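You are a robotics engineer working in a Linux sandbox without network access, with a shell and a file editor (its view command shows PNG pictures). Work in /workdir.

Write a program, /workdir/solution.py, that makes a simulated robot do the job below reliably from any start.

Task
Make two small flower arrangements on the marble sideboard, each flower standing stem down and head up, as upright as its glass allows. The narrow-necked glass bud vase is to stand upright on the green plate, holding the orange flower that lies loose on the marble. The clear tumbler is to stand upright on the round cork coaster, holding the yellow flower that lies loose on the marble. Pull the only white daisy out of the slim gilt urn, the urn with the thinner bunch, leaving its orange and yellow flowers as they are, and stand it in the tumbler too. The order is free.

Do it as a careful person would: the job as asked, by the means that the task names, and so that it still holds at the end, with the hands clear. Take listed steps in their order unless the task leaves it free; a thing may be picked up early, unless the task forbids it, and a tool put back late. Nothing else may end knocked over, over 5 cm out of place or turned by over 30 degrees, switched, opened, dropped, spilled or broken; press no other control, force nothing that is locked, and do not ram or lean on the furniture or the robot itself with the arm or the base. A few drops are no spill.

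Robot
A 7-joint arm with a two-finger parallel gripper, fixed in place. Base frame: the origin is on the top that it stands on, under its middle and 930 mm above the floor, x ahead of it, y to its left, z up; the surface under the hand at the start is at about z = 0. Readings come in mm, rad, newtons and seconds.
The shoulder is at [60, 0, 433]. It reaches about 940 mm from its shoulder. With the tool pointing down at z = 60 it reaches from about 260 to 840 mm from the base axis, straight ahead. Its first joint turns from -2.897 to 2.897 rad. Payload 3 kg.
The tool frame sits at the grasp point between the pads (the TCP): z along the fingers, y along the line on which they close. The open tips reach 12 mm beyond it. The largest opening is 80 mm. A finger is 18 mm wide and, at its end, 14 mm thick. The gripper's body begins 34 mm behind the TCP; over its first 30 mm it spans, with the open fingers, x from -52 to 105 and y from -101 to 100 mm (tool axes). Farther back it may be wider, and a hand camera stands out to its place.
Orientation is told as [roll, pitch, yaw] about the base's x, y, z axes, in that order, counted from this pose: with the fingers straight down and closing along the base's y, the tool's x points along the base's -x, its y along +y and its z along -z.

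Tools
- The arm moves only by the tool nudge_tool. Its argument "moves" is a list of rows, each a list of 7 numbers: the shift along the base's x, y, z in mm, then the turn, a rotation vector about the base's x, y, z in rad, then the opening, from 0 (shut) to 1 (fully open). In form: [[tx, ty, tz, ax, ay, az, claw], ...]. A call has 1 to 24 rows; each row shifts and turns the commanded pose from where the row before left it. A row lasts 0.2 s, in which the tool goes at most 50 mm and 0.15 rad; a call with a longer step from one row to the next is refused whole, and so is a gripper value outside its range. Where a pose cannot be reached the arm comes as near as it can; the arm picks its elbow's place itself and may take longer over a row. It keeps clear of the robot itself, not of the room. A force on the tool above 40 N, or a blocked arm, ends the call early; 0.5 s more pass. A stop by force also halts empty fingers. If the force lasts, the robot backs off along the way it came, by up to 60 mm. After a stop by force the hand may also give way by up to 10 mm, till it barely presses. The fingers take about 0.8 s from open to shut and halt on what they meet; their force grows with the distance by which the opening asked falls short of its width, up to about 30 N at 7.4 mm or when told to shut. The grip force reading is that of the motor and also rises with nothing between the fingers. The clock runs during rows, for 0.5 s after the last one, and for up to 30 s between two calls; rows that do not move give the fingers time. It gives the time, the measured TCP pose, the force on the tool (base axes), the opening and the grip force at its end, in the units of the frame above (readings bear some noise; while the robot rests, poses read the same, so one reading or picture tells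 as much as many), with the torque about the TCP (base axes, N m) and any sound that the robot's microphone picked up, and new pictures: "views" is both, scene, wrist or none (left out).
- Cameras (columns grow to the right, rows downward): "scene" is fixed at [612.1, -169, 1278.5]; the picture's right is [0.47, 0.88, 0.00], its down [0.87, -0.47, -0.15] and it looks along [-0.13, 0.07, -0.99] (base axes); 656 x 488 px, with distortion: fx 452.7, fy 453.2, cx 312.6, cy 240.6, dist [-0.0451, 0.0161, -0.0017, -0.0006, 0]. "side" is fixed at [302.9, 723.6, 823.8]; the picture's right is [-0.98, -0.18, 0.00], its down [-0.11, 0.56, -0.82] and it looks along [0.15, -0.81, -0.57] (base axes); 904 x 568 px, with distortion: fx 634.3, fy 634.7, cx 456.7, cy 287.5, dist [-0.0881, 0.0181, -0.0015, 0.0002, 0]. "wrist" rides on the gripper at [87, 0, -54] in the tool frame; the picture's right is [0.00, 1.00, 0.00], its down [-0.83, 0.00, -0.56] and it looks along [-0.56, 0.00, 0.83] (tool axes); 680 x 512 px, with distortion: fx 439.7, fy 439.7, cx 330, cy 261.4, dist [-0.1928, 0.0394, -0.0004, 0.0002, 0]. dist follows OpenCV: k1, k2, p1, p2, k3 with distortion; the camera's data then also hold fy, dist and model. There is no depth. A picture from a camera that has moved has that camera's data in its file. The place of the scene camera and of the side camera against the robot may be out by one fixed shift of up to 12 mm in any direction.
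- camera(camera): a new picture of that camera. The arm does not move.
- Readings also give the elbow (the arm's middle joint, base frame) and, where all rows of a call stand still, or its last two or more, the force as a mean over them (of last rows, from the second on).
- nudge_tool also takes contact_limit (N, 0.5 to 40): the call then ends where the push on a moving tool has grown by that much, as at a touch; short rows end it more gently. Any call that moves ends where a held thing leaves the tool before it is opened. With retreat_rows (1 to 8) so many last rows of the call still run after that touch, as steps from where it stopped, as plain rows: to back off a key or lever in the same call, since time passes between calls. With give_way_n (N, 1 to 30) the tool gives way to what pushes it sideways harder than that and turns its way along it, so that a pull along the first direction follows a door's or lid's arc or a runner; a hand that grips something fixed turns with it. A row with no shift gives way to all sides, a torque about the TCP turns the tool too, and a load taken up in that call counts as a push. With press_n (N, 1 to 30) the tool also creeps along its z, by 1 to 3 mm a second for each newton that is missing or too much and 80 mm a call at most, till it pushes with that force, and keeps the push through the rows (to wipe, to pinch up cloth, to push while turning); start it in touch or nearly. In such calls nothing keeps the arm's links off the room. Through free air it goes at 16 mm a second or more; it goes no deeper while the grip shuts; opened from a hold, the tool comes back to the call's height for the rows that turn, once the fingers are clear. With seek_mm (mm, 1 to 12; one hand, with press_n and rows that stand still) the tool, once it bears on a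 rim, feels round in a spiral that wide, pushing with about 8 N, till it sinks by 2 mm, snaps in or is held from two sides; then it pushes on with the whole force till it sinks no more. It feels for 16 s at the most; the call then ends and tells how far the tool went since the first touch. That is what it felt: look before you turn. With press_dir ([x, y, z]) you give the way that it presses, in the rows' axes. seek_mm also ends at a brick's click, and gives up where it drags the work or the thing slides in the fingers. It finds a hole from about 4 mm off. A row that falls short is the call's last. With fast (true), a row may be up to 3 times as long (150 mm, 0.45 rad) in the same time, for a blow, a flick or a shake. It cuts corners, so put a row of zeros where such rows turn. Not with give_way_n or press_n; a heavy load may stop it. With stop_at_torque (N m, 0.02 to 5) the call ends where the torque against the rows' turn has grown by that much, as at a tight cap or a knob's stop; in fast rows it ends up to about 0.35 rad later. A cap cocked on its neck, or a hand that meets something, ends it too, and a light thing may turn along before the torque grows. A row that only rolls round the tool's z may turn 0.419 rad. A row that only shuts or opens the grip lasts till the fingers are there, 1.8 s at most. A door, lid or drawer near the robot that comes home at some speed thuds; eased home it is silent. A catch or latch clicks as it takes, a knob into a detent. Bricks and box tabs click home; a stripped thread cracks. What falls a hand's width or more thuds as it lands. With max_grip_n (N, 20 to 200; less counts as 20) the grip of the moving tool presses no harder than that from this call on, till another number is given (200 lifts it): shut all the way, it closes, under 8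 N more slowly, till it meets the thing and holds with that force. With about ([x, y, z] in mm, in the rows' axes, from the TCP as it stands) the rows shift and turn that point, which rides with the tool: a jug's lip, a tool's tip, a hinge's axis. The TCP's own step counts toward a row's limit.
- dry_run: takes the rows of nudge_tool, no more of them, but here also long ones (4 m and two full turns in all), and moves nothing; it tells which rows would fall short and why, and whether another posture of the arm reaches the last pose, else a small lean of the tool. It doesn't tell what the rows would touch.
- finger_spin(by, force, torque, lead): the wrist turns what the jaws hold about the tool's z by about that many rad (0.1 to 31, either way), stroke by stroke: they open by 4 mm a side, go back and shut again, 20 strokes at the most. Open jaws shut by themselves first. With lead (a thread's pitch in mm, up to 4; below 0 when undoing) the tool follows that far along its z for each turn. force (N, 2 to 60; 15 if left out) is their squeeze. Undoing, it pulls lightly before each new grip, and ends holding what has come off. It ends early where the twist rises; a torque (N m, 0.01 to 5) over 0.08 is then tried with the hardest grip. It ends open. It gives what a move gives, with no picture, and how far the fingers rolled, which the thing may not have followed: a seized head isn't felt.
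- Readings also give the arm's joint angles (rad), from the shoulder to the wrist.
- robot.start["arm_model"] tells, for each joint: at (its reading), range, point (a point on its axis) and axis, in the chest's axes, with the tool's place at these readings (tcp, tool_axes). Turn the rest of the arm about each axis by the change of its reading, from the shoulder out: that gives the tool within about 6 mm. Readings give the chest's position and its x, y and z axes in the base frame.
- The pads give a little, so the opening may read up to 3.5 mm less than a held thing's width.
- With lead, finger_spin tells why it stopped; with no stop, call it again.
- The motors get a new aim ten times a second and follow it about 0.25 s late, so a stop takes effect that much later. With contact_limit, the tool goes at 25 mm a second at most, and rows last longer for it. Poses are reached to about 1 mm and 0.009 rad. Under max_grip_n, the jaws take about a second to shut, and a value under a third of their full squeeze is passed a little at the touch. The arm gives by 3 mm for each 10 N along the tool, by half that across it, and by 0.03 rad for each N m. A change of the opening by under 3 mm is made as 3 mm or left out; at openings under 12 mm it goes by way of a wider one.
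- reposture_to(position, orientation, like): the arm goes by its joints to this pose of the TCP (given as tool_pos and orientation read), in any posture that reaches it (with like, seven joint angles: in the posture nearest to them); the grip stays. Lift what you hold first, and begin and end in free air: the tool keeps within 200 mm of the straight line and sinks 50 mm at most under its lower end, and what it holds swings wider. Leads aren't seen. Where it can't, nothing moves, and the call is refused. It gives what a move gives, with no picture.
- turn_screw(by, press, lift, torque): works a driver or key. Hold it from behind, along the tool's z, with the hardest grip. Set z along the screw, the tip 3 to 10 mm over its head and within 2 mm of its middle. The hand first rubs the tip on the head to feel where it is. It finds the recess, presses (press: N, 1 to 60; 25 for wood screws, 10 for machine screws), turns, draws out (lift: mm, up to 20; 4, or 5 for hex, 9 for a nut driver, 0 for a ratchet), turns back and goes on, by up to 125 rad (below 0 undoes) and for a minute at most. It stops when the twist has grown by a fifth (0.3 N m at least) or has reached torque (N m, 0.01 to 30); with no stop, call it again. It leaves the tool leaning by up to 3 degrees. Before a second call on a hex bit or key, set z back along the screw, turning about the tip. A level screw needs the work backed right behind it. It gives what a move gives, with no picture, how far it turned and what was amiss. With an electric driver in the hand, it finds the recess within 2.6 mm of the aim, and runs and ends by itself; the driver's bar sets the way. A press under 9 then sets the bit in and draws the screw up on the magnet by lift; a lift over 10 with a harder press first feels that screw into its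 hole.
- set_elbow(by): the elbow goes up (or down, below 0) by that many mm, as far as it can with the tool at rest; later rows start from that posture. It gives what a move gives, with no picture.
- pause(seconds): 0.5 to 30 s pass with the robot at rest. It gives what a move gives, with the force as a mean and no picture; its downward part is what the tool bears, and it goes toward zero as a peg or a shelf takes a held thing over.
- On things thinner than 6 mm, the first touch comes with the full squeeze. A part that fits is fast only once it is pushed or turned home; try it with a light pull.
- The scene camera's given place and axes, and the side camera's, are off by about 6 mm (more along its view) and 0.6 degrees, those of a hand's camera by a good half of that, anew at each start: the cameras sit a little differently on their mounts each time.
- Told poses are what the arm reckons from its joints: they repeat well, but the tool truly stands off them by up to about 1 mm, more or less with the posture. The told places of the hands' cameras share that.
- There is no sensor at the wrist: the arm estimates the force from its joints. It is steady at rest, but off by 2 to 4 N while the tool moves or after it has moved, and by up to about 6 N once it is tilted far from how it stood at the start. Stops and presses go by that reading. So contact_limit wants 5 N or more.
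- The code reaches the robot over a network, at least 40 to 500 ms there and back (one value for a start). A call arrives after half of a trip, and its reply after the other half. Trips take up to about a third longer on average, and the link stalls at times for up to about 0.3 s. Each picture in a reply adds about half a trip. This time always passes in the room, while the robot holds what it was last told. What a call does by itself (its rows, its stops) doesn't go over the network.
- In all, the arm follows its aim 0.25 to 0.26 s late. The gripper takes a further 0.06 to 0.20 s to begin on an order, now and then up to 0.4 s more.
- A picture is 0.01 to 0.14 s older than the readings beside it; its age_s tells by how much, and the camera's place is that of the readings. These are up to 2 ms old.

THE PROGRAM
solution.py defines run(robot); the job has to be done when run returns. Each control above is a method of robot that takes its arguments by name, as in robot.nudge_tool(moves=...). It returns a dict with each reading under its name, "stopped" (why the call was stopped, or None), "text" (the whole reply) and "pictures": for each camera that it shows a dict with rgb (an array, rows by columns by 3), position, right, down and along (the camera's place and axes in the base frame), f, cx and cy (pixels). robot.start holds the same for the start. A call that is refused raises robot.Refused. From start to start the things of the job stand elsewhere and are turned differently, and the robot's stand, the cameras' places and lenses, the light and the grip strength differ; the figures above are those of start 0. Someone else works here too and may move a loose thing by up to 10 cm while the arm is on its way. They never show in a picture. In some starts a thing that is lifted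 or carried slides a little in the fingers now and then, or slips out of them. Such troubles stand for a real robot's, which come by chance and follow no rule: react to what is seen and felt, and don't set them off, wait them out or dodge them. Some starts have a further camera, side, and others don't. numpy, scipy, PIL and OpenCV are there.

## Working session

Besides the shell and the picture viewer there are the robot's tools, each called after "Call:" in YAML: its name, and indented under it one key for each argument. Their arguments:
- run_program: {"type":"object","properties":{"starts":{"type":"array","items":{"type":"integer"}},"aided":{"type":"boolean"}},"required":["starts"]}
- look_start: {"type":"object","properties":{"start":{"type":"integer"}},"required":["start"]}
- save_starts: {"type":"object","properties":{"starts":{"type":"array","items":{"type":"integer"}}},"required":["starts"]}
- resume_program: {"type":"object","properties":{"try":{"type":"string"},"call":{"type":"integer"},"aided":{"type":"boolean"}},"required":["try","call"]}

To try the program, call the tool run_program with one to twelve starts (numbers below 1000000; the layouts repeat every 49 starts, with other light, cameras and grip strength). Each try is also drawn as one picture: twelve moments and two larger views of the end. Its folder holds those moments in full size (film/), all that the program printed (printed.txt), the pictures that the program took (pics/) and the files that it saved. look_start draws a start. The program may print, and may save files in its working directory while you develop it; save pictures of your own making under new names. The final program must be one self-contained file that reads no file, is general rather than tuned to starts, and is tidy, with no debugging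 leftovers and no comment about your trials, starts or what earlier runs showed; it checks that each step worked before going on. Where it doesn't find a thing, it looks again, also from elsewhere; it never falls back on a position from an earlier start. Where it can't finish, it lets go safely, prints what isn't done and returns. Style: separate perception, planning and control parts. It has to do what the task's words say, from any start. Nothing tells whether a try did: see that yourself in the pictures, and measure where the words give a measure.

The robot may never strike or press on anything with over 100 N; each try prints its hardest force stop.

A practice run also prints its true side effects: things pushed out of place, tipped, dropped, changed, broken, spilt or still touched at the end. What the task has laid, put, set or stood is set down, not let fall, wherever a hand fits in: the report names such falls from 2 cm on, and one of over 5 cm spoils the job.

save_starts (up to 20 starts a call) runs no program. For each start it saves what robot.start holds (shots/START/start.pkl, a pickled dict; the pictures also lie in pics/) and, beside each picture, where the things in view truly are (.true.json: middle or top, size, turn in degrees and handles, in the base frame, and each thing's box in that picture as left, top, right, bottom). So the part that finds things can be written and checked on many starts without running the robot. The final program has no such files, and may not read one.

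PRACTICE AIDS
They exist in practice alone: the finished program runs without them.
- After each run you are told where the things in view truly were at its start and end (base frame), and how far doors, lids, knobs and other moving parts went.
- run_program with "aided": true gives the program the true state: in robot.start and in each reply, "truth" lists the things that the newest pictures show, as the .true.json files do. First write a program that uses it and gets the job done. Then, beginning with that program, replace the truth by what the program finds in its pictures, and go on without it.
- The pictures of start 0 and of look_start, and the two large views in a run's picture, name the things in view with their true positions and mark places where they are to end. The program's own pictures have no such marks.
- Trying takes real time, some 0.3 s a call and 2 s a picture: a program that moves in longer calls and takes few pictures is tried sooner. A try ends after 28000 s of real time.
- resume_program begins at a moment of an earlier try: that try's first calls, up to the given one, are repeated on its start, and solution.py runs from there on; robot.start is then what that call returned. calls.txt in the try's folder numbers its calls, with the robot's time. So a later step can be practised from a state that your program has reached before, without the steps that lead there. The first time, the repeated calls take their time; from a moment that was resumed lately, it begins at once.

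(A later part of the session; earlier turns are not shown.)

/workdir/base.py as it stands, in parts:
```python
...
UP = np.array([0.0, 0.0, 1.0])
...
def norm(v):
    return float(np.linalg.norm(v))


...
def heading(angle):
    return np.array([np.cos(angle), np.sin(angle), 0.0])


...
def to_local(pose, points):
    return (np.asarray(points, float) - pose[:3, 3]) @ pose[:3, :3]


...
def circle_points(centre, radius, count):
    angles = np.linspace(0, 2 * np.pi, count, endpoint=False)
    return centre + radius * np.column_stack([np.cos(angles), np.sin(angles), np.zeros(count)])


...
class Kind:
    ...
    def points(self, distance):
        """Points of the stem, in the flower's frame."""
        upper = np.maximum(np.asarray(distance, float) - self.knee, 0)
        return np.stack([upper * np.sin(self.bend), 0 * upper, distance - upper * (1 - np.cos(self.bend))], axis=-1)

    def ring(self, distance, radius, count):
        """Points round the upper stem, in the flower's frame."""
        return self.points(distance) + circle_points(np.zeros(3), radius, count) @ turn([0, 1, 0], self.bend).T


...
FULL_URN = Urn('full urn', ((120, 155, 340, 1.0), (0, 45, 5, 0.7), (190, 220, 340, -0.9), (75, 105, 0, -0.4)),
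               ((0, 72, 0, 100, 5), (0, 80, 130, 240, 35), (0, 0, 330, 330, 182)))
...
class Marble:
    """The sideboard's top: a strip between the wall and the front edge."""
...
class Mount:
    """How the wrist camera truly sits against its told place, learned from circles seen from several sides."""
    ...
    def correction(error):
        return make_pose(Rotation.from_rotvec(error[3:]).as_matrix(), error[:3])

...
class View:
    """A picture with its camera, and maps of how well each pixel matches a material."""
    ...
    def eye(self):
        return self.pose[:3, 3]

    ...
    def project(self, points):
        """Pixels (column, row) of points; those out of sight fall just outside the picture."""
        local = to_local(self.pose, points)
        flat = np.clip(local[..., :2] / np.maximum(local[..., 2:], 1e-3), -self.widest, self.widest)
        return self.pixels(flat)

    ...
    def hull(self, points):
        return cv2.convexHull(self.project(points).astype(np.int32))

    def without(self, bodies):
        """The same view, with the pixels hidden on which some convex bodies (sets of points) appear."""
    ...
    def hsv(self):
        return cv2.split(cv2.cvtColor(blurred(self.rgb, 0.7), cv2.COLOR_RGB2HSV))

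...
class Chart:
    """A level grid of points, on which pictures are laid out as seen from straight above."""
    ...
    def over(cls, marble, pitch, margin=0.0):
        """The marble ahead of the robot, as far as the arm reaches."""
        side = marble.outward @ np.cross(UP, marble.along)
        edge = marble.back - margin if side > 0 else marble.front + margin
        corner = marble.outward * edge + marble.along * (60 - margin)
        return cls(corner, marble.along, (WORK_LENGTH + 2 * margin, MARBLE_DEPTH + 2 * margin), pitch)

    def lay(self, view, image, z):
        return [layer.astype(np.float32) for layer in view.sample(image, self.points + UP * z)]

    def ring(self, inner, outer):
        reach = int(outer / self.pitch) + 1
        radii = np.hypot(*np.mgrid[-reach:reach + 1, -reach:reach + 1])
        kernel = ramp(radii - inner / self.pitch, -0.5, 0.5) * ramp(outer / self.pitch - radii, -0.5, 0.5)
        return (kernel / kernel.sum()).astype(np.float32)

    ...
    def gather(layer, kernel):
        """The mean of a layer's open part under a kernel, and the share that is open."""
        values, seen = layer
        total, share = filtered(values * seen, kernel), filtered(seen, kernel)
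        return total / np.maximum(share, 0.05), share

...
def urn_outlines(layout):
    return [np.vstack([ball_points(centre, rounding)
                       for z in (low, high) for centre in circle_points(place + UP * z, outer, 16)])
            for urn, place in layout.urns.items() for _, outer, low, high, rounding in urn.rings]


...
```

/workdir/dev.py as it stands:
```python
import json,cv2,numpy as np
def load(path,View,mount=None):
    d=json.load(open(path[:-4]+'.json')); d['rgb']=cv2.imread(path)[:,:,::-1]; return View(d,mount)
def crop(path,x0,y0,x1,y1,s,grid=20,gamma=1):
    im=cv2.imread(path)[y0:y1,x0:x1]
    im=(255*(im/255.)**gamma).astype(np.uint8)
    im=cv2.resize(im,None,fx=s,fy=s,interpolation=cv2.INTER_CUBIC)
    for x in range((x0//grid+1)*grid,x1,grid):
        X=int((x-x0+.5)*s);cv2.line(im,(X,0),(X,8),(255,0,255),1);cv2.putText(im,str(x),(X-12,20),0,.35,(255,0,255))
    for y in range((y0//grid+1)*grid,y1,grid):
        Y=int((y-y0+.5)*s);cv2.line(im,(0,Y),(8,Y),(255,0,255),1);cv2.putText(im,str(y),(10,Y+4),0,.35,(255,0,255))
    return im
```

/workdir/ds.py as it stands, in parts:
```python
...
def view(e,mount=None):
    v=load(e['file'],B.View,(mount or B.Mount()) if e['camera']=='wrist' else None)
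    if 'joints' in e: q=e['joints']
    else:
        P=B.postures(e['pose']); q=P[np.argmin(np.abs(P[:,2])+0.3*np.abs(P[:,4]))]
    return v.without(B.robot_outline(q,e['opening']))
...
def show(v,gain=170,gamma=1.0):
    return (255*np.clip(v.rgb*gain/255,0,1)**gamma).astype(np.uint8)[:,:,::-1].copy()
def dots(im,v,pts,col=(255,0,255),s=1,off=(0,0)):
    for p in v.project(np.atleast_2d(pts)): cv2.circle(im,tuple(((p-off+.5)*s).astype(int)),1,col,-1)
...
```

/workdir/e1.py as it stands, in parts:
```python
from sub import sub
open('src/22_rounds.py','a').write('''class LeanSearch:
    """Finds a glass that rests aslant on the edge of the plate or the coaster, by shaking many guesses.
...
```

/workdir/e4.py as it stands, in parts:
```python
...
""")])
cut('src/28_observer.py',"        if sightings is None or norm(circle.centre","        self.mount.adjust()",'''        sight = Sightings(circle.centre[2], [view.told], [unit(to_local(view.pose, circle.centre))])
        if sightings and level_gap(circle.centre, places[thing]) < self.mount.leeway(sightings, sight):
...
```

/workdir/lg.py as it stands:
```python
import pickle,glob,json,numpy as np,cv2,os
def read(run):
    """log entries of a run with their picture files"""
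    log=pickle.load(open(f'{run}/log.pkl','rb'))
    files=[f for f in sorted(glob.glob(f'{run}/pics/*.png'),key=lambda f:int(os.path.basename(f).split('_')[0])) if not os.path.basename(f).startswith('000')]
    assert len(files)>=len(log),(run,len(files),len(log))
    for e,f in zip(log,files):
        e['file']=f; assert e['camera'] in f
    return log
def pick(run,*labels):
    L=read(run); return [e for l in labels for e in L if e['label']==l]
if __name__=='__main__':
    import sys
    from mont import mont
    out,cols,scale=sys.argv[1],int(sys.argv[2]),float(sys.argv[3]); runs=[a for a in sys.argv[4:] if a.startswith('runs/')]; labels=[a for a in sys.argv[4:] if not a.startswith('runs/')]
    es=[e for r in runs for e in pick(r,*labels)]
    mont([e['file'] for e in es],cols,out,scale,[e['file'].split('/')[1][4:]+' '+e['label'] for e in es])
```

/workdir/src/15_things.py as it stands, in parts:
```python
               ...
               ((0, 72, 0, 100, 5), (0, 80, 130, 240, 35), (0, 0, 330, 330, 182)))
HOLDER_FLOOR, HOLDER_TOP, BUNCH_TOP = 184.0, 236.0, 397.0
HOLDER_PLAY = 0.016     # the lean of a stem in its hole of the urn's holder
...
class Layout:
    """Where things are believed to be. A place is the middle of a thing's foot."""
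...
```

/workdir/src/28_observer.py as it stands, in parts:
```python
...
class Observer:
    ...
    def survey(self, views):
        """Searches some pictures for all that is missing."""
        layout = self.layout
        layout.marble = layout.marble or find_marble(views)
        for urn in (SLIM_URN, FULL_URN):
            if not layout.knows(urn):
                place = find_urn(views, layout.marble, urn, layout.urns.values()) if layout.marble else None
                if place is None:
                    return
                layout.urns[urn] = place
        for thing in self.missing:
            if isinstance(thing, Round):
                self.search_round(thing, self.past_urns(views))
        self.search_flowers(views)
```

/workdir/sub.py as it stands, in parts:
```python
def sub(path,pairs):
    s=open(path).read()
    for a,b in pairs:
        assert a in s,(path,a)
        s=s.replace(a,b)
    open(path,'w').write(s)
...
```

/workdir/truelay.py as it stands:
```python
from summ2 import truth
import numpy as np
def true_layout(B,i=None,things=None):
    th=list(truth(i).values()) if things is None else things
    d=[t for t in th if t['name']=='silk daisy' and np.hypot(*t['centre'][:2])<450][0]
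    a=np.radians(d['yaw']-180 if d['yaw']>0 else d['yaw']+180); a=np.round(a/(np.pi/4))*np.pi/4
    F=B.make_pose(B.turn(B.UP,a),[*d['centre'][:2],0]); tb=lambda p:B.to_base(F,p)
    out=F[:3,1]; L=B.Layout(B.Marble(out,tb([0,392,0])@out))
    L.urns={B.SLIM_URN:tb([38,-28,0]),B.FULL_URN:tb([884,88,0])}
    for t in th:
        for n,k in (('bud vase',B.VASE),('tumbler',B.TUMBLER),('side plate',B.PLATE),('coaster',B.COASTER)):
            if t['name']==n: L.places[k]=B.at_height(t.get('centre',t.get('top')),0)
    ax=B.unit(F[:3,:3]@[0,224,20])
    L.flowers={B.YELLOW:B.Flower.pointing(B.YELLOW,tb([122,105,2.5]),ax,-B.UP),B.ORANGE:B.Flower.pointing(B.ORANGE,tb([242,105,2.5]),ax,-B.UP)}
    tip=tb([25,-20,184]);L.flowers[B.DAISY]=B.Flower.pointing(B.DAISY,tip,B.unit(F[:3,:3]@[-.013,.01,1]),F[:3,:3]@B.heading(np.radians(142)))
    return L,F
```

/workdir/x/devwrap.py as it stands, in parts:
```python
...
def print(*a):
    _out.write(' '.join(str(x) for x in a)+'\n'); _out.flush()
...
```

```bash
cd /workdir && cat > t72.py <<'E'
import lg,numpy as np,pickle,sys
from ds import *
r=sys.argv[1]; i=int(r.split('start')[1])%49
L=lg.read(r); TL,F=true_layout(B,i); V=[view(e) for e in L[1:4]]
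marble=B.Marble(*L[4]['marble'])
ims=[]
for v in V:
    im=show(v); pet=cv2.cvtColor((v.petal*255*v.open).astype(np.uint8),cv2.COLOR_GRAY2BGR)
    for place,col in ((TL.urns[B.FULL_URN],(0,255,0)),(L[4]['urns']['full urn'],(255,0,255))):
        for inner,outer,z,w in B.FULL_URN.looks:
            for rr in (inner,outer): 
                for m in (im,pet): dots(m,v,B.circle_points(place+B.UP*z,rr,60),col)
    ims.append(np.vstack([cv2.resize(im,(640,480)),cv2.resize(pet,(640,480))]))
cv2.imwrite('m.png',np.hstack(ims))
urn=B.FULL_URN; chart=B.Chart.over(marble,4.,200.)
for inner,outer,z,weight in urn.looks:
    means,shares=zip(*(chart.gather(chart.lay(v,v.petal,z),chart.ring(inner,outer)) for v in V))
    for place in (TL.urns[urn],L[4]['urns']['full urn']):
        k=np.unravel_index(np.argmin(np.linalg.norm(chart.points-place,axis=-1)),chart.points.shape[:2])
        print((inner,outer,z,weight),place,[(round(float(m[k]),2),round(float(s[k]),2)) for m,s in zip(means,shares)])
E
python3 t72.py runs/063_start151
```

```text
(120, 155, 340, 1.0) [1022. -147.    0.] [(-0.0, 0.0), (0.65, 0.51), (0.83, 1.0)]
(120, 155, 340, 1.0) [1104.3 -153.1    0. ] [(-0.0, -0.0), (0.75, 0.3), (0.93, 1.0)]
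(0, 45, 5, 0.7) [1022. -147.    0.] [(0.0, -0.0), (0.6, 1.0), (0.72, 1.0)]
(0, 45, 5, 0.7) [1104.3 -153.1    0. ] [(0.0, 0.0), (1.0, 1.0), (0.61, 1.0)]
(190, 220, 340, -0.9) [1022. -147.    0.] [(0.0, 0.0), (0.19, 0.51), (0.42, 0.97)]
(190, 220, 340, -0.9) [1104.3 -153.1    0. ] [(-0.0, -0.0), (0.49, 0.37), (0.37, 0.78)]
(75, 105, 0, -0.4) [1022. -147.    0.] [(0.0, -0.0), (0.49, 1.0), (0.14, 1.0)]
(75, 105, 0, -0.4) [1104.3 -153.1    0. ] [(0.0, 0.0), (0.6, 1.0), (0.33, 1.0)]
```

View /workdir/m.png

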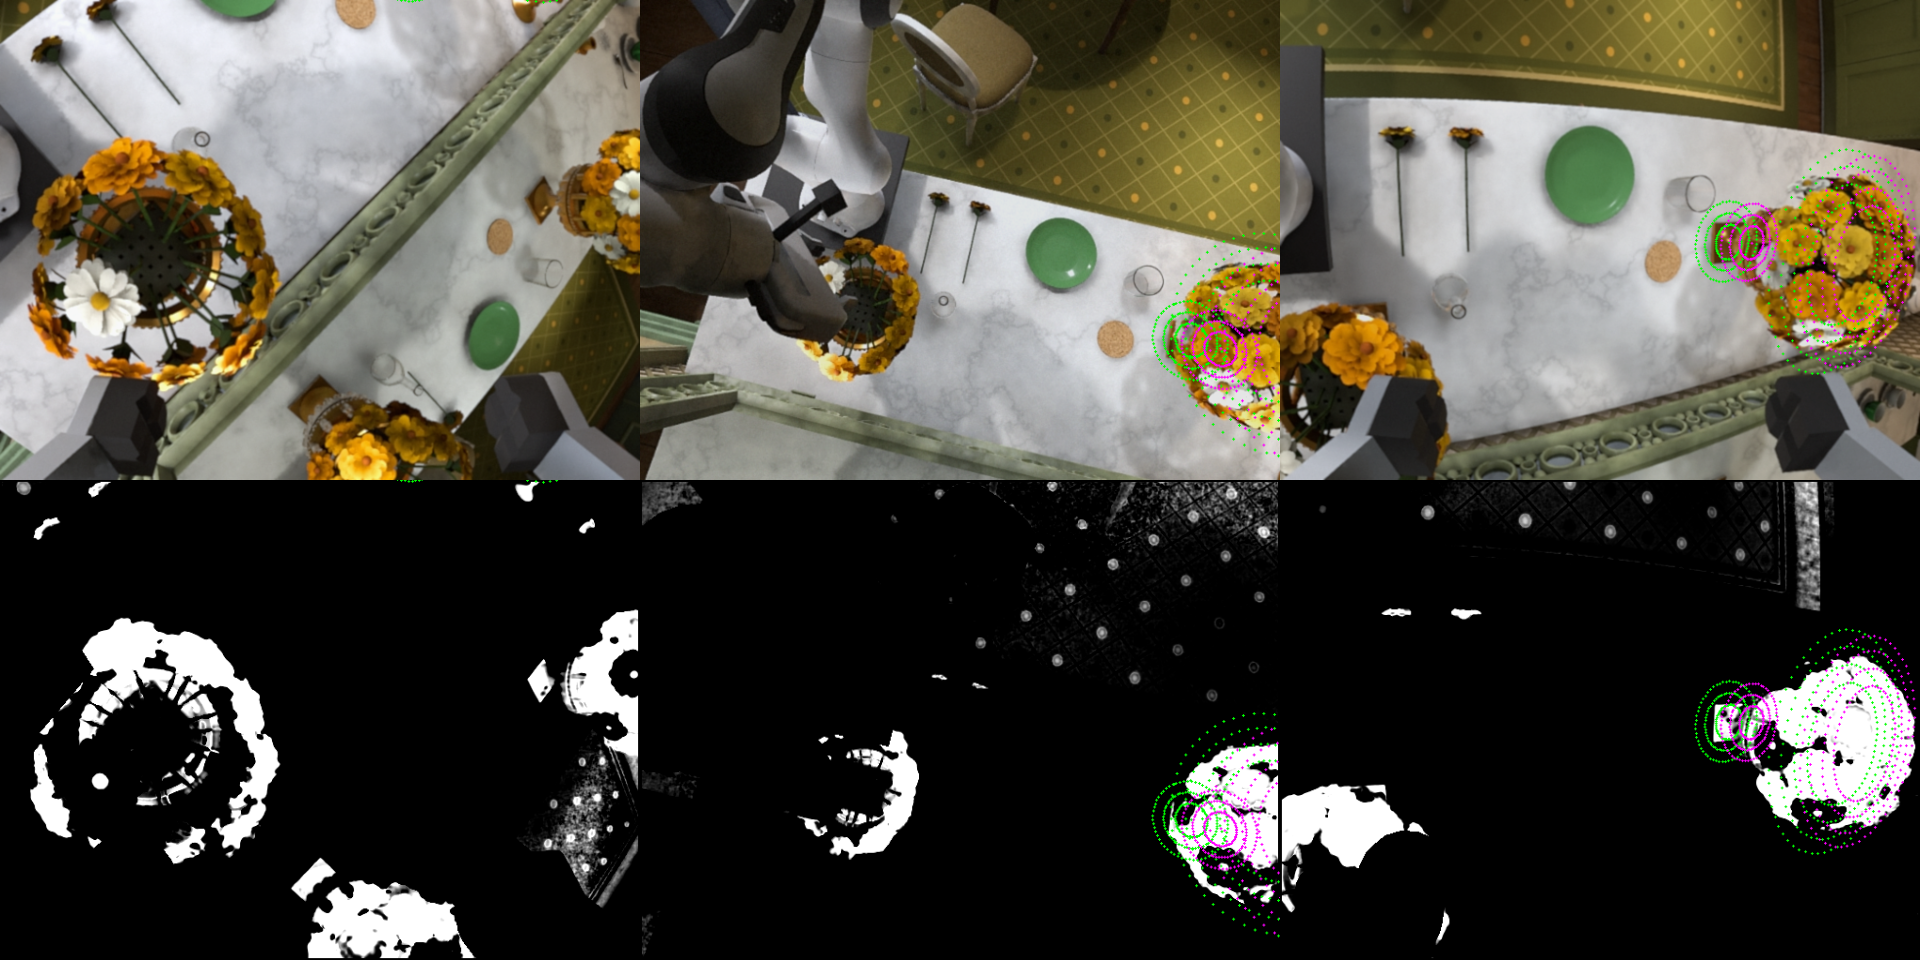

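```bash
cd /workdir && grep -l "ended early" runs/0[3-6]*/dev.txt | tr '\n' ' '; echo; cat > t73.py <<'E'
import lg,numpy as np,pickle,sys,copy
from ds import *
rows=pickle.load(open('urnrows.pkl','rb')); seen=set(); data=[]
for r,i,n,ds_,df,_ in rows:
    k=r.split('start')[1]
    if k in seen: continue
    try: L=lg.read(r)
    except Exception as ex: print('skip',r); continue
    seen.add(k)
    TL,F=true_layout(B,i); V=[view(e) for e in L[1:4]]; out=[]
    for v in V:
        small=lambda m: (cv2.resize(m.astype(np.float32),None,fx=.25,fy=.25,interpolation=cv2.INTER_AREA)).astype(np.float16)
        maps=dict(petal=small(v.petal),marble=small(v.marble),open=small(v.open),value=small(v.hsv[2]))
        w=B.View.__new__(B.View); w.__dict__={a:getattr(v,a) for a in('told','mount','trust','focal','middle','dist','size','widest')}
        out.append((w,maps))
    e=[e for e in L if len(e['urns'])==2][0]
    data.append(dict(run=r,F=F,true=TL.urns[B.FULL_URN],slim=TL.urns[B.SLIM_URN],found=e['urns']['full urn'],views=out,marble=e['marble']))
pickle.dump(data,open('urndata.pkl','wb')); print(len(data))
E
time python3 t73.py; sed -n 1,115p src/10_geometry.py | grep -n "def " ; sed -n 110,191p src/15_things.py
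```

```text
runs/040_start45/dev.txt runs/042_start112/dev.txt runs/042_start113/dev.txt runs/042_start114/dev.txt runs/042_start115/dev.txt runs/042_start116/dev.txt runs/042_start117/dev.txt runs/049_start9/dev.txt runs/053_start125/dev.txt runs/053_start126/dev.txt runs/063_start151/dev.txt 
108
10:def unit(v):
15:def norm(v):
19:def at_height(p, z):
23:def level_gap(a, b):
27:def heading(angle):
31:def leaning(azimuth, tilt):
36:def bearing(v):
40:def wrap(angle):
44:def angle_between(a, b):
48:def turn(axis, angle):
52:def turn_between(a, b):
57:def rotvec(matrix):
61:def make_pose(axes, position):
68:def tool_axes(along, closing):
75:def shifted(pose, shift):
79:def turned_about(pose, matrix, pivot):
83:def to_base(pose, points):
87:def to_local(pose, points):
91:def blend(a, b, part):
96:def pose_gap(a, b):
100:def poses_between(a, b, step_mm, step_rad):
106:def circle_points(centre, radius, count):
111:def ball_points(centre, radius):
        return self.moved(np.linalg.inv(pose))

    def outline(self):
        """Convex bodies that cover the head and the stem."""
        kind = self.kind
        head = [kind.ring(kind.length + rise, radius, 16) for rise, radius in ((10, 20), (2, 36), (-LEAF_DEPTH, 18))]
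        stem = [kind.ring(distance, 3 * STEM_RADIUS, 6) for distance in (0, kind.knee, kind.hold)]
        return [to_base(self.frame, np.vstack(rings)) for rings in (head, stem)]


@dataclass
class Marble:
    """The sideboard's top: a strip between the wall and the front edge."""
    outward: np.ndarray
    front: float

    @property
    def back(self):
        return self.front - MARBLE_DEPTH

    @property
    def along(self):
        """The way along the wall that lies ahead of the robot."""
        across = np.cross(UP, self.outward)
        return across * np.sign(across[0])

    def holds(self, points, margin=0.0):
        depth = np.asarray(points) @ self.outward
        return (depth > self.back + margin) & (depth < self.front - margin)


@dataclass
class Layout:
    """Where things are believed to be. A place is the middle of a thing's foot."""
    marble: Marble = None
    urns: dict = field(default_factory=dict)
    places: dict = field(default_factory=dict)
    flowers: dict = field(default_factory=dict)
    leans: dict = field(default_factory=dict)   # the axis of a glass that rests aslant; its place is under its rim
    held: object = None     # the glass, or the kind of flower, that is in the hand

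    def surface(self, points):
        """The height of the marble, the coaster or the plate under some points."""
        heights = np.zeros(np.shape(points)[:-1])
        for support in SUPPORT.values():
            if support in self.places:
                out = np.linalg.norm((points - self.places[support])[..., :2], axis=-1) / support.radius
                heights = np.where(out < 1, np.interp(out, [0.65, 1], [support.floor, support.height]), heights)
        return heights

    def floor_of(self, holder):
        """The middle and the radius of the floor on which stems stand in a glass or urn."""
        if holder is SLIM_URN:
            return self.urns[holder] + UP * HOLDER_FLOOR, 45.0
        return self.places[holder] + UP * holder.floor, 31.0 if holder is TUMBLER else 24.0

    def holder_of(self, flower):
        """The glass or urn that a flower stands in, if any."""
        if flower.axis[2] > 0.5:
            for glass in filter(self.knows, SUPPORT):
                if level_gap(flower.tip, self.places[glass]) < 48 and flower.tip[2] < glass.height:
                    return glass
            if flower.tip[2] > HOLDER_FLOOR - 10 and level_gap(flower.tip, self.urns[SLIM_URN]) < 60:
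                return SLIM_URN
        return None

    def kinds_in(self, glass):
        return [kind for kind, flower in self.flowers.items() if self.holder_of(flower) is glass]

    def knows(self, thing):
        return thing in self.urns or thing in self.places or thing in self.flowers

    def is_done(self, thing):
        """Whether a glass stands on its support, or a flower upright in its glass."""
        if thing in SUPPORT:
            support = SUPPORT[thing]
            return (self.knows(thing) and self.knows(support)
                    and level_gap(self.places[thing], self.places[support]) < OFF_CENTRE[support])
        return (thing in self.kinds_in(GLASS_FOR[thing])
                and angle_between(self.flowers[thing].axis, UP) < thing.most_lean)


real	0m10.638s
user	0m9.956s
sys	0m0.479s
```

```bash
cd /workdir && grep -h -A1 -B3 "ended early" runs/040_start45/dev.txt runs/042_start112/dev.txt runs/042_start113/dev.txt runs/049_start9/dev.txt runs/053_start125/dev.txt runs/053_start126/dev.txt | cut -c1-170 | head -60; cat > t74.py <<'E'
import numpy as np,pickle,sys,cv2,time
import base as B
from scipy import optimize
np.set_printoptions(precision=1,suppress=True,linewidth=200)
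D=pickle.load(open('urndata.pkl','rb'))
def evid(m): 
    m={k:v.astype(np.float32) for k,v in m.items()}
    return (m['petal']-np.maximum(m['marble'],0.3*(1-m['petal'])))*m['open']
for d in D: d['ev']=[evid(m) for _,m in d['views']]
def bodies(p):
    rf,rb,zb0,zb1,R,zc,H=p
    foot=B.circle_points(B.UP*8,rf,16)
    bowl=np.vstack([B.circle_points(B.UP*zb0,rb*.7,16),B.circle_points(B.UP*zb1,rb,16)])
    a=np.radians([-35,-15,0,20,40,60,80]); bunch=np.vstack([B.circle_points(B.UP*(zc+H*np.sin(t)),R*np.cos(t),20) for t in a])
    return [foot,bowl,bunch]
def score(d,place,bs):
    s=0
    for (v,_),ev in zip(d['views'],d['ev']):
        m=np.zeros(ev.shape,np.uint8)
        for b in bs: cv2.fillConvexPoly(m,cv2.convexHull(np.round((v.project(b+place)-1.5)*4).astype(np.int32)),1,shift=4)
        s+=v.trust*float(ev[m>0].sum())
    return s
if __name__=='__main__':
    f=lambda x:-np.mean([score(d,d['true']+d['F'][:3,:3]@[x[7],x[8],0],bodies(x[:7])) for d in D[::2]])
    x0=np.array([50,90,130,230,165,330,150,0,0.])
    r=optimize.minimize(f,x0,method='Nelder-Mead',options=dict(initial_simplex=np.vstack([x0,x0+15*np.eye(9)]),maxfev=500,xatol=1,fatol=.1))
    print(r.x,r.fun,f(x0))
E
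time python3 t74.py
```

```text
   [34 follow_flower<steer] t 176 open 1.5
      CHANGED tumbler [ 663. -182.   52.] -> [ 667. -181.   52.] 1
      track [  3.6   0.  -15.8   0.1   0.6] 0.14 tilt 36.9 true tilt 41 off [30.2 -6.4  7.3]
Setback: a move ended early (stopped in row 10: the force on the tool changed by as much as was asked; the commanded pose now lies on the row's line, as far along as the 
insert_flower white daisy t 185 cpu 16 mount [-0.1 -0.4 -4.7  0.   0.1 -0. ]
--
   [15 pick_glass] t 81 open 64.0
      spot bud vase True [ 192.8 -481.7    0. ] err [0.8 0.3]
# LOSE bud vase at [ 192.6 -483.3  132.6]
Setback: a move ended early (the held thing left the tool).
place_glass bud vase t 90 cpu 10 mount [-1.   2.7  1.8 -0.5  0.6 -0.1]
--
   [27 follow_flower<approach_glass] t 162 open 2.2
      track [0. 0. 0. 0. 0.] 0.26 tilt 39.1 true tilt 39 off [34.2  7.8  1.8]
# LOSE white daisy at [ 236.1 -678.3  279.3]
Setback: a move ended early (the held thing left the tool).
search  t 173 cpu 21 mount [-1.1  3.   1.8 -0.5  0.6 -0.2]
--
   [15 pick_glass] t 84 open 64.2
      spot bud vase True [ 221.5 -527.7   -0. ] err [-0.5  0.3]
# LOSE bud vase at [ 223.2 -528.4  132.3]
Setback: a move ended early (the held thing left the tool).
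place_glass bud vase t 92 cpu 10 mount [ 4.9 -2.4 -8.8  0.2 -0.1  0.3]
--
   [28 follow_flower<steer] t 165 open 2.2
      track [0. 0. 0. 0. 0.] 0.05 tilt 38.9 true tilt 39 off [34.8 -1.   1.6]
# LOSE white daisy at [ 206.2 -628.5  190. ]
Setback: a move ended early (the held thing left the tool).
insert_flower white daisy t 175 cpu 18 mount [ 5.1 -2.4 -8.7  0.2 -0.1  0.3]
--
   [46 follow_flower<approach_glass] t 265 open 1.1
      track [ 0.  -0.1 -0.   0.  -2.1] 0.48 tilt 78.5 true tilt 79 off [-0.8 -0.7  0.1]
# LOSE yellow flower at [ 260.  -567.   302.1]
Setback: a move ended early (the held thing left the tool).
search  t 279 cpu 31 mount [ 5.1 -2.4 -8.7  0.2 -0.1  0.3]
--
      spot tumbler True [ 666.8 -703.3    0. ] err [-2.2  0.7]
   [8 pick_glass] t 130 open 79.5
      spot tumbler True [ 666.8 -703.     0. ] err [-2.2  1. ]
Setback: a move ended early (stopped in row 9: the force on the tool changed by as much as was asked; the commanded pose now lies on the row's line, as far along as the t
pick_glass tumbler t 137 cpu 7 mount [-1.4 -1.4 -0.5 -0.1 -0.2  0. ]
--
      spot tumbler True [ 666.8 -702.1    0. ] err [-1.2  0.9]
   [13 pick_glass] t 178 open 79.5
      spot tumbler True [ 667.2 -701.8    0. ] err [-0.8  1.2]
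Setback: a move ended early (stopped in row 9: the force on the tool changed by as much as was asked; the commanded pose now lies on the row's line, as far along as the t
go_to_lookout  t 186 cpu 10 mount [-1.8 -2.  -1.7 -0.1 -0.2  0.1]
--
   [8 pick_glass] t 49 open 35.8
      spot tumbler True [ 468.8 -705.1    0. ] err [-0.2 -0.1]
place_glass tumbler t 55 cpu 6 mount [ 2.9  2.3 -4.  -0.   0.  -0. ]
Setback: a move ended early (stopped in row 9: the held thing left the tool; the commanded pose is now the measured one).
search  t 59 cpu 6 mount [ 2.9  2.3 -4.  -0.   0.  -0. ]
--
   [8 pick_glass] t 41 open 36.3
      spot tumbler True [ 542.5 -720.9    0. ] err [-0.5  0.1]
place_glass tumbler t 46 cpu 6 mount [ 0.7 -0.2  3.3 -0.   0.3 -0. ]
Setback: a move ended early (stopped in row 13: the held thing left the tool; the commanded pose is now the measured one).
search  t 50 cpu 6 mount [ 0.7 -0.2  3.3 -0.   0.3 -0. ]
[ 51.2 110.3 128.  243.3 171.  322.1 144.9 -10.8  -9.5] -1041.5765590182057 -989.5479743342709
real	0m6.845s
user	0m6.938s
sys	0m0.080s
```

```bash
cd /workdir && cat > t75.py <<'E'
from t74 import *
from itertools import product
bs=bodies([51,110,128,243,171,322,145])
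E=[]
for d in D:
    place=d['found'].copy(); t=time.time()
    for step in (30,10,3.5):
        c=[place+step*np.array([a,b,0]) for a,b in product(range(-4,5) if step==30 else range(-2,3),repeat=2)]
        place=max(c,key=lambda p:score(d,p,bs))
    e=d['F'][:3,:3].T@(place-d['true']); E.append(e[:2])
    if np.hypot(*(e[:2]-[-11,-9.5]))>8: print(d['run'],e[:2],(d['F'][:3,:3].T@(d['found']-d['true']))[:2],d['true'][:2],round(time.time()-t,2))
E=np.array(E); print(E.mean(0),E.std(0),E.min(0),E.max(0))
E
time python3 t75.py
```

```text
runs/031_start14 [-19.2  -1.4] [-19.2   7.8] [ 690.3 -897.9] 0.05
runs/031_start17 [-20.2  -6.9] [-16.7  -0.4] [1122. -147.] 0.05
runs/031_start9 [-2.3 -7.4] [-7.3  1.8] [ 690.3 -897.9] 0.05
runs/034_start21 [-5.9 -1. ] [-6.2  3.6] [ 690.3 -897.9] 0.05
runs/034_start22 [-24.7 -10.2] [-31.7  -0.2] [1072. -147.] 0.05
runs/035_start11 [-15.3 -16.3] [-15.3  -2.2] [ 690.3 -897.9] 0.05
runs/035_start15 [-9.3 -1.6] [-14.3   7.6] [ 690.3 -897.9] 0.05
runs/035_start16 [ -2.3 -13.3] [-6.9 -8.7] [ 690.3 -826.9] 0.05
runs/035_start2 [-23.3 -15.8] [-25.4  -8.7] [ 725.3 -861.9] 0.05
runs/036_start18 [-19.8  -7.7] [-15.3   1.8] [ 690.3 -897.9] 0.05
runs/036_start23 [ 1.7 -7.4] [-3.3  1.8] [ 690.3 -897.9] 0.05
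runs/036_start27 [-22.7  -5.8] [-15.2   5.8] [ 690.3 -897.9] 0.05
runs/037_start30 [-10.3  -1.3] [-3.2  5.8] [ 690.3 -897.9] 0.05
runs/037_start32 [-17.9  -5.3] [-25.    1.7] [ 690.3 -826.9] 0.05
runs/037_start33 [-18.2 -13.3] [-21.7   3.7] [1022. -147.] 0.05
runs/037_start36 [-22.3  -6.3] [-27.2   7.8] [ 690.3 -897.9] 0.05
runs/037_start39 [-8.6 -0.2] [-13.2   9.3] [ 690.3 -897.9] 0.05
runs/040_start44 [-22.3 -12.3] [-27.3   1.8] [ 690.3 -897.9] 0.05
runs/040_start47 [  3.2 -15.9] [ 0.7 -4.2] [897.9 690.3] 0.05
runs/040_start48 [ -2.3 -14.1] [-12.2   0.1] [897.9 690.3] 0.05
runs/041_start102 [-7.3 -0.2] [-13.8   9.8] [1022. -147.] 0.05
runs/041_start104 [ 5.7 -6. ] [2.2 4. ] [1122.  -97.] 0.05
runs/041_start111 [  1.2 -11.2] [-5.8  5.8] [1022. -147.] 0.05
runs/042_start112 [-16.5   0.2] [-23.2  11.8] [ 690.3 -897.9] 0.05
runs/044_start1009 [-7.3 -1.7] [-5.2  5.4] [ 690.3 -897.9] 0.05
runs/053_start118 [ -3.8 -15.1] [-0.8 -1.6] [1072. -147.] 0.05
runs/053_start119 [ -2.7 -15.7] [-7.3 -6.2] [ 690.3 -897.9] 0.05
runs/053_start120 [-18.2  -4.8] [-14.7   5.2] [1072. -147.] 0.05
runs/053_start125 [-22.1  -5.2] [-19.3   1.8] [ 690.3 -897.9] 0.05
runs/053_start127 [-19.9  -7.4] [-20.2   2.1] [ 690.3 -897.9] 0.05
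runs/053_start128 [-3.3 -7.2] [-8.2  2. ] [ 690.3 -897.9] 0.05
runs/053_start129 [-14.7  -0.7] [-15.1   3.9] [ 725.3 -861.9] 0.05
runs/054_start130 [-1.9 -7.4] [-9.  -0.3] [ 690.3 -826.9] 0.05
runs/054_start131 [-27.3 -11.2] [-30.8  -1.2] [1022. -147.] 0.05
runs/054_start132 [-17.8   0.3] [-17.8  13.8] [1022. -147.] 0.05
runs/054_start135 [ -1.8 -16.5] [ -1.8 -10. ] [1122.  -97.] 0.05
runs/054_start138 [ -5.7 -17.7] [-5.7 -4.2] [1022. -147.] 0.05
runs/054_start139 [-17.7   2.2] [-15.2  13.8] [ 690.3 -897.9] 0.05
runs/060_start142 [-0.8 -9.9] [-3.3  1.8] [ 690.3 -897.9] 0.05
runs/060_start143 [-13.2  -1.1] [-9.7  1.9] [1122. -147.] 0.05
runs/063_start147 [-3.3 -6.6] [-9.8 -0.1] [1122.  -97.] 0.05
runs/063_start148 [-19.3  -7.6] [-25.8   5.9] [1122. -147.] 0.05
runs/063_start149 [ -2.9 -11.7] [-5.8 -4.6] [ 725.3 -861.9] 0.05
runs/063_start154 [-19.8 -14. ] [-29.3  -9.4] [ 690.3 -897.9] 0.05
runs/063_start155 [ 0.8 -4.7] [-2.7  5.3] [1072. -147.] 0.05
runs/063_start157 [-1.9 -9.4] [-9.  -2.3] [ 690.3 -826.9] 0.05
[-11.2  -8.9] [6.5 4.6] [-27.3 -17.7] [5.7 2.2]
real	0m5.697s
user	0m5.828s
sys	0m0.068s
```

```bash
cd /workdir && python3 - <<'E'
from sub import sub
sub('src/15_things.py',[("""HOLDER_FLOOR, HOLDER_TOP""","""FULL_URN_BODIES = (((51, 8),), ((77, 128), (110, 243)),     # its foot, bowl and bunch as circles: radius, height
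                   ((140, 239), (165, 284), (171, 322), (161, 372), (131, 415), (86, 448), (30, 465)))
HOLDER_FLOOR, HOLDER_TOP""")])
sub('src/22_rounds.py',[("""@dataclass
class Circle:""",'''def fit_outline(views, bodies, place):
    """The place near a guess at which some round bodies cover the most petals and gilt, and the least else."""
    bodies = [np.vstack([circle_points(UP * z, radius, 20) for radius, z in circles]) for circles in bodies]
    maps = [(view.petal - np.maximum(view.marble, 0.3 * (1 - view.petal))) * view.open * view.trust for view in views]

    def covered(at):
        masks = [view.without(body + at for body in bodies).open == 0 for view in views]
        return sum(evidence[mask].sum() for evidence, mask in zip(maps, masks))

    for step, count in ((30.0, 4), (10.0, 2), (3.5, 2)):
        place = max((place + [x * step, y * step, 0] for x, y in product(range(-count, count + 1), repeat=2)),
                    key=covered)
    return place


@dataclass
class Circle:''')])
sub('src/28_observer.py',[("""                layout.urns[urn] = place
""","""                layout.urns[urn] = fit_outline(views, FULL_URN_BODIES, place) if urn is FULL_URN else place
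""")])
E
./build.sh; cat > t76.py <<'E'
import lg,numpy as np,pickle,sys,time
from ds import *
ims=[]
for r in sys.argv[1:]:
    i=int(r.split('start')[1])%49
    L=lg.read(r); TL,F=true_layout(B,i); V=[view(e) for e in L[1:4]]
    t=time.time(); p=B.fit_outline(V,B.FULL_URN_BODIES,L[4]['urns']['full urn']); print(r,F[:3,:3].T@(p-TL.urns[B.FULL_URN]),time.time()-t)
    lay=B.Layout(urns={B.FULL_URN:p}); n=0
    for e in L[3:]:
        if e['camera']!='wrist': continue
        v=view(e); c=B.to_local(v.pose,p+B.UP*300); px=v.project(p+B.UP*300)
        if c[2]>250 and -50<px[0]<730 and -50<px[1]<560:
            m=B.Mount(); m.error=L[-1]['mount']; m.pose=m.correction(m.error); v=view(e,m)
            im=show(v)
            for b in B.urn_outlines(lay)[2:]: cv2.polylines(im,[v.hull(b)],True,(255,0,255),1)
            ims.append(im); n+=1
            if n==2: break
ims=[cv2.resize(i,(510,384)) for i in ims]; ims+=[ims[0]*0]*(-len(ims)%4)
cv2.imwrite('m.png',np.vstack([np.hstack(ims[k:k+4]) for k in range(0,len(ims),4)]))
E
python3 t76.py runs/063_start151 runs/063_start147 runs/063_start154 runs/054_start131 runs/041_start104 runs/063_start155
```

```text
runs/063_start151 [-7.7 -9.6  0. ] 0.1573772430419922
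runs/063_start147 [ -9.8 -10.1   0. ] 0.146620512008667
runs/063_start154 [-27.2 -16.5   0. ] 0.14194560050964355
runs/054_start131 [-30.8 -14.7   0. ] 0.1490170955657959
runs/041_start104 [-1.3 -9.5  0. ] 0.14802932739257812
runs/063_start155 [-6.2 -8.2  0. ] 0.15043878555297852
```

View /workdir/m.png

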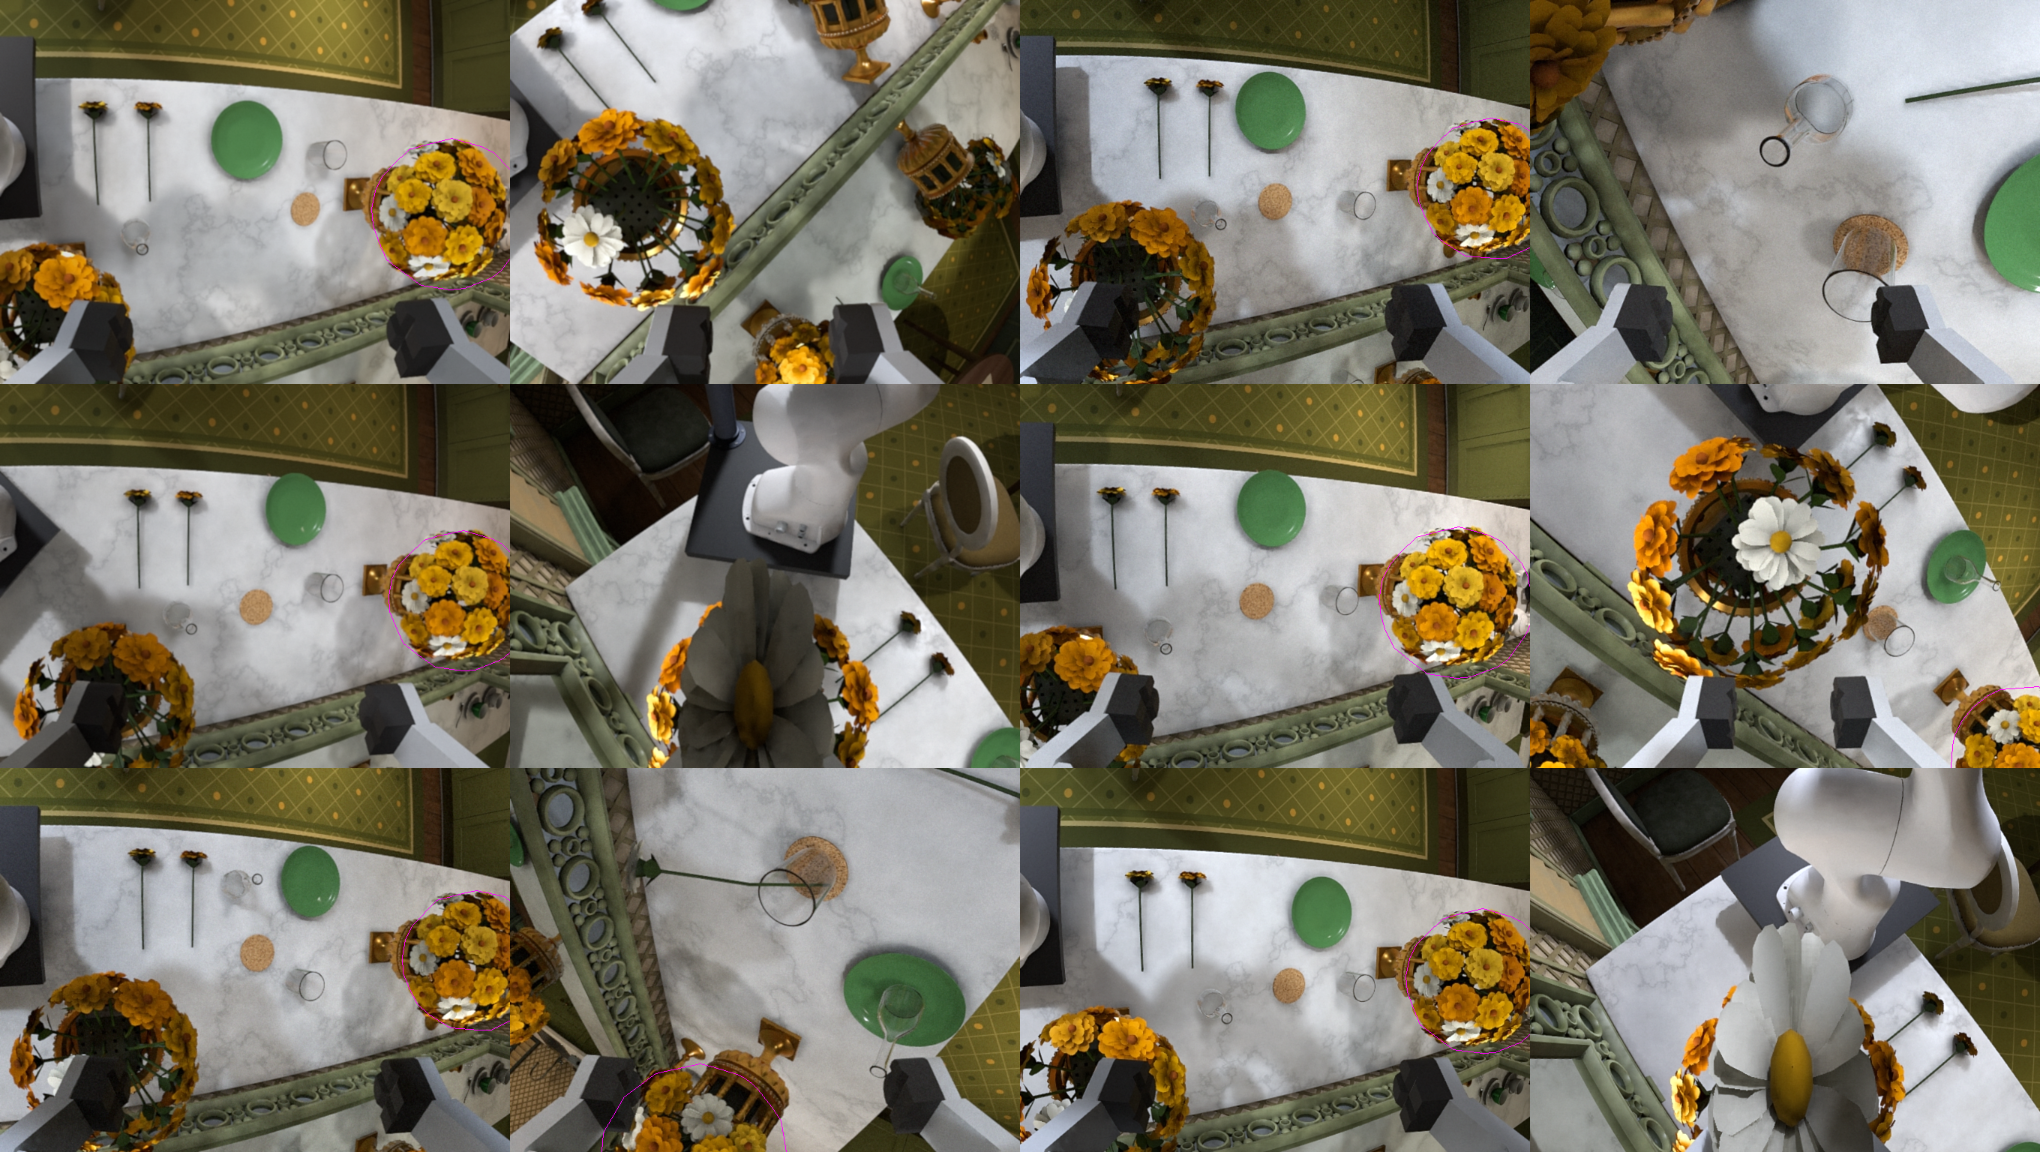

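```bash
cd /workdir && cat > t77.py <<'E'
from t74 import *
import t74
from itertools import product
for thr in (0.3,0.45):
    for d in D: d['ev']=[(m['petal'].astype(np.float32)-thr)*m['open'] for _,m in d['views']]
    f=lambda x:-np.mean([score(d,d['true']+d['F'][:3,:3]@[x[7],x[8],0],bodies(x[:7])) for d in D[::2]])
    x0=np.array([50,110,130,240,171,322,145,-10,0.])
    r=optimize.minimize(f,x0,method='Nelder-Mead',options=dict(initial_simplex=np.vstack([x0,x0+12*np.eye(9)]),maxfev=500,xatol=1,fatol=.1))
    print(thr,r.x)
    for p in (r.x[:7],[51,110,128,243,171,322,145]):
        bs=bodies(p); E=[]
        for k,d in enumerate(D):
            place=d['found']+B.heading(k)*40
            for step in (30,10,3.5):
                c=[place+step*np.array([a,b,0]) for a,b in product(range(-4,5) if step==30 else range(-2,3),repeat=2)]
                place=max(c,key=lambda p:score(d,p,bs))
            E.append((d['F'][:3,:3].T@(place-d['true']))[:2])
        E=np.array(E); print('  ',E.mean(0),E.std(0),E.min(0),E.max(0))
E
time python3 t77.py
```

```text
0.3 [ 53.2 110.4 133.7 248.2 172.  318.3 148.5 -12.7  -8.5]
   [-11.2  -7.5] [6.5 4.9] [-29.7 -17.7] [4.4 5.6]
   [-13.9  -7.2] [6.9 4.8] [-32.7 -18.1] [-0.5  3.6]
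0.45 [ 47.8 113.9 142.  248.6 166.9 319.9 144.3  -9.5  -8.9]
   [-11.3  -7.7] [7.5 4.6] [-33.2 -19.9] [4.4 5.6]
   [-7.4 -8.6] [6.8 4.7] [-23.3 -20.2] [8.9 3.1]
real	0m31.021s
user	0m31.134s
sys	0m0.076s
```

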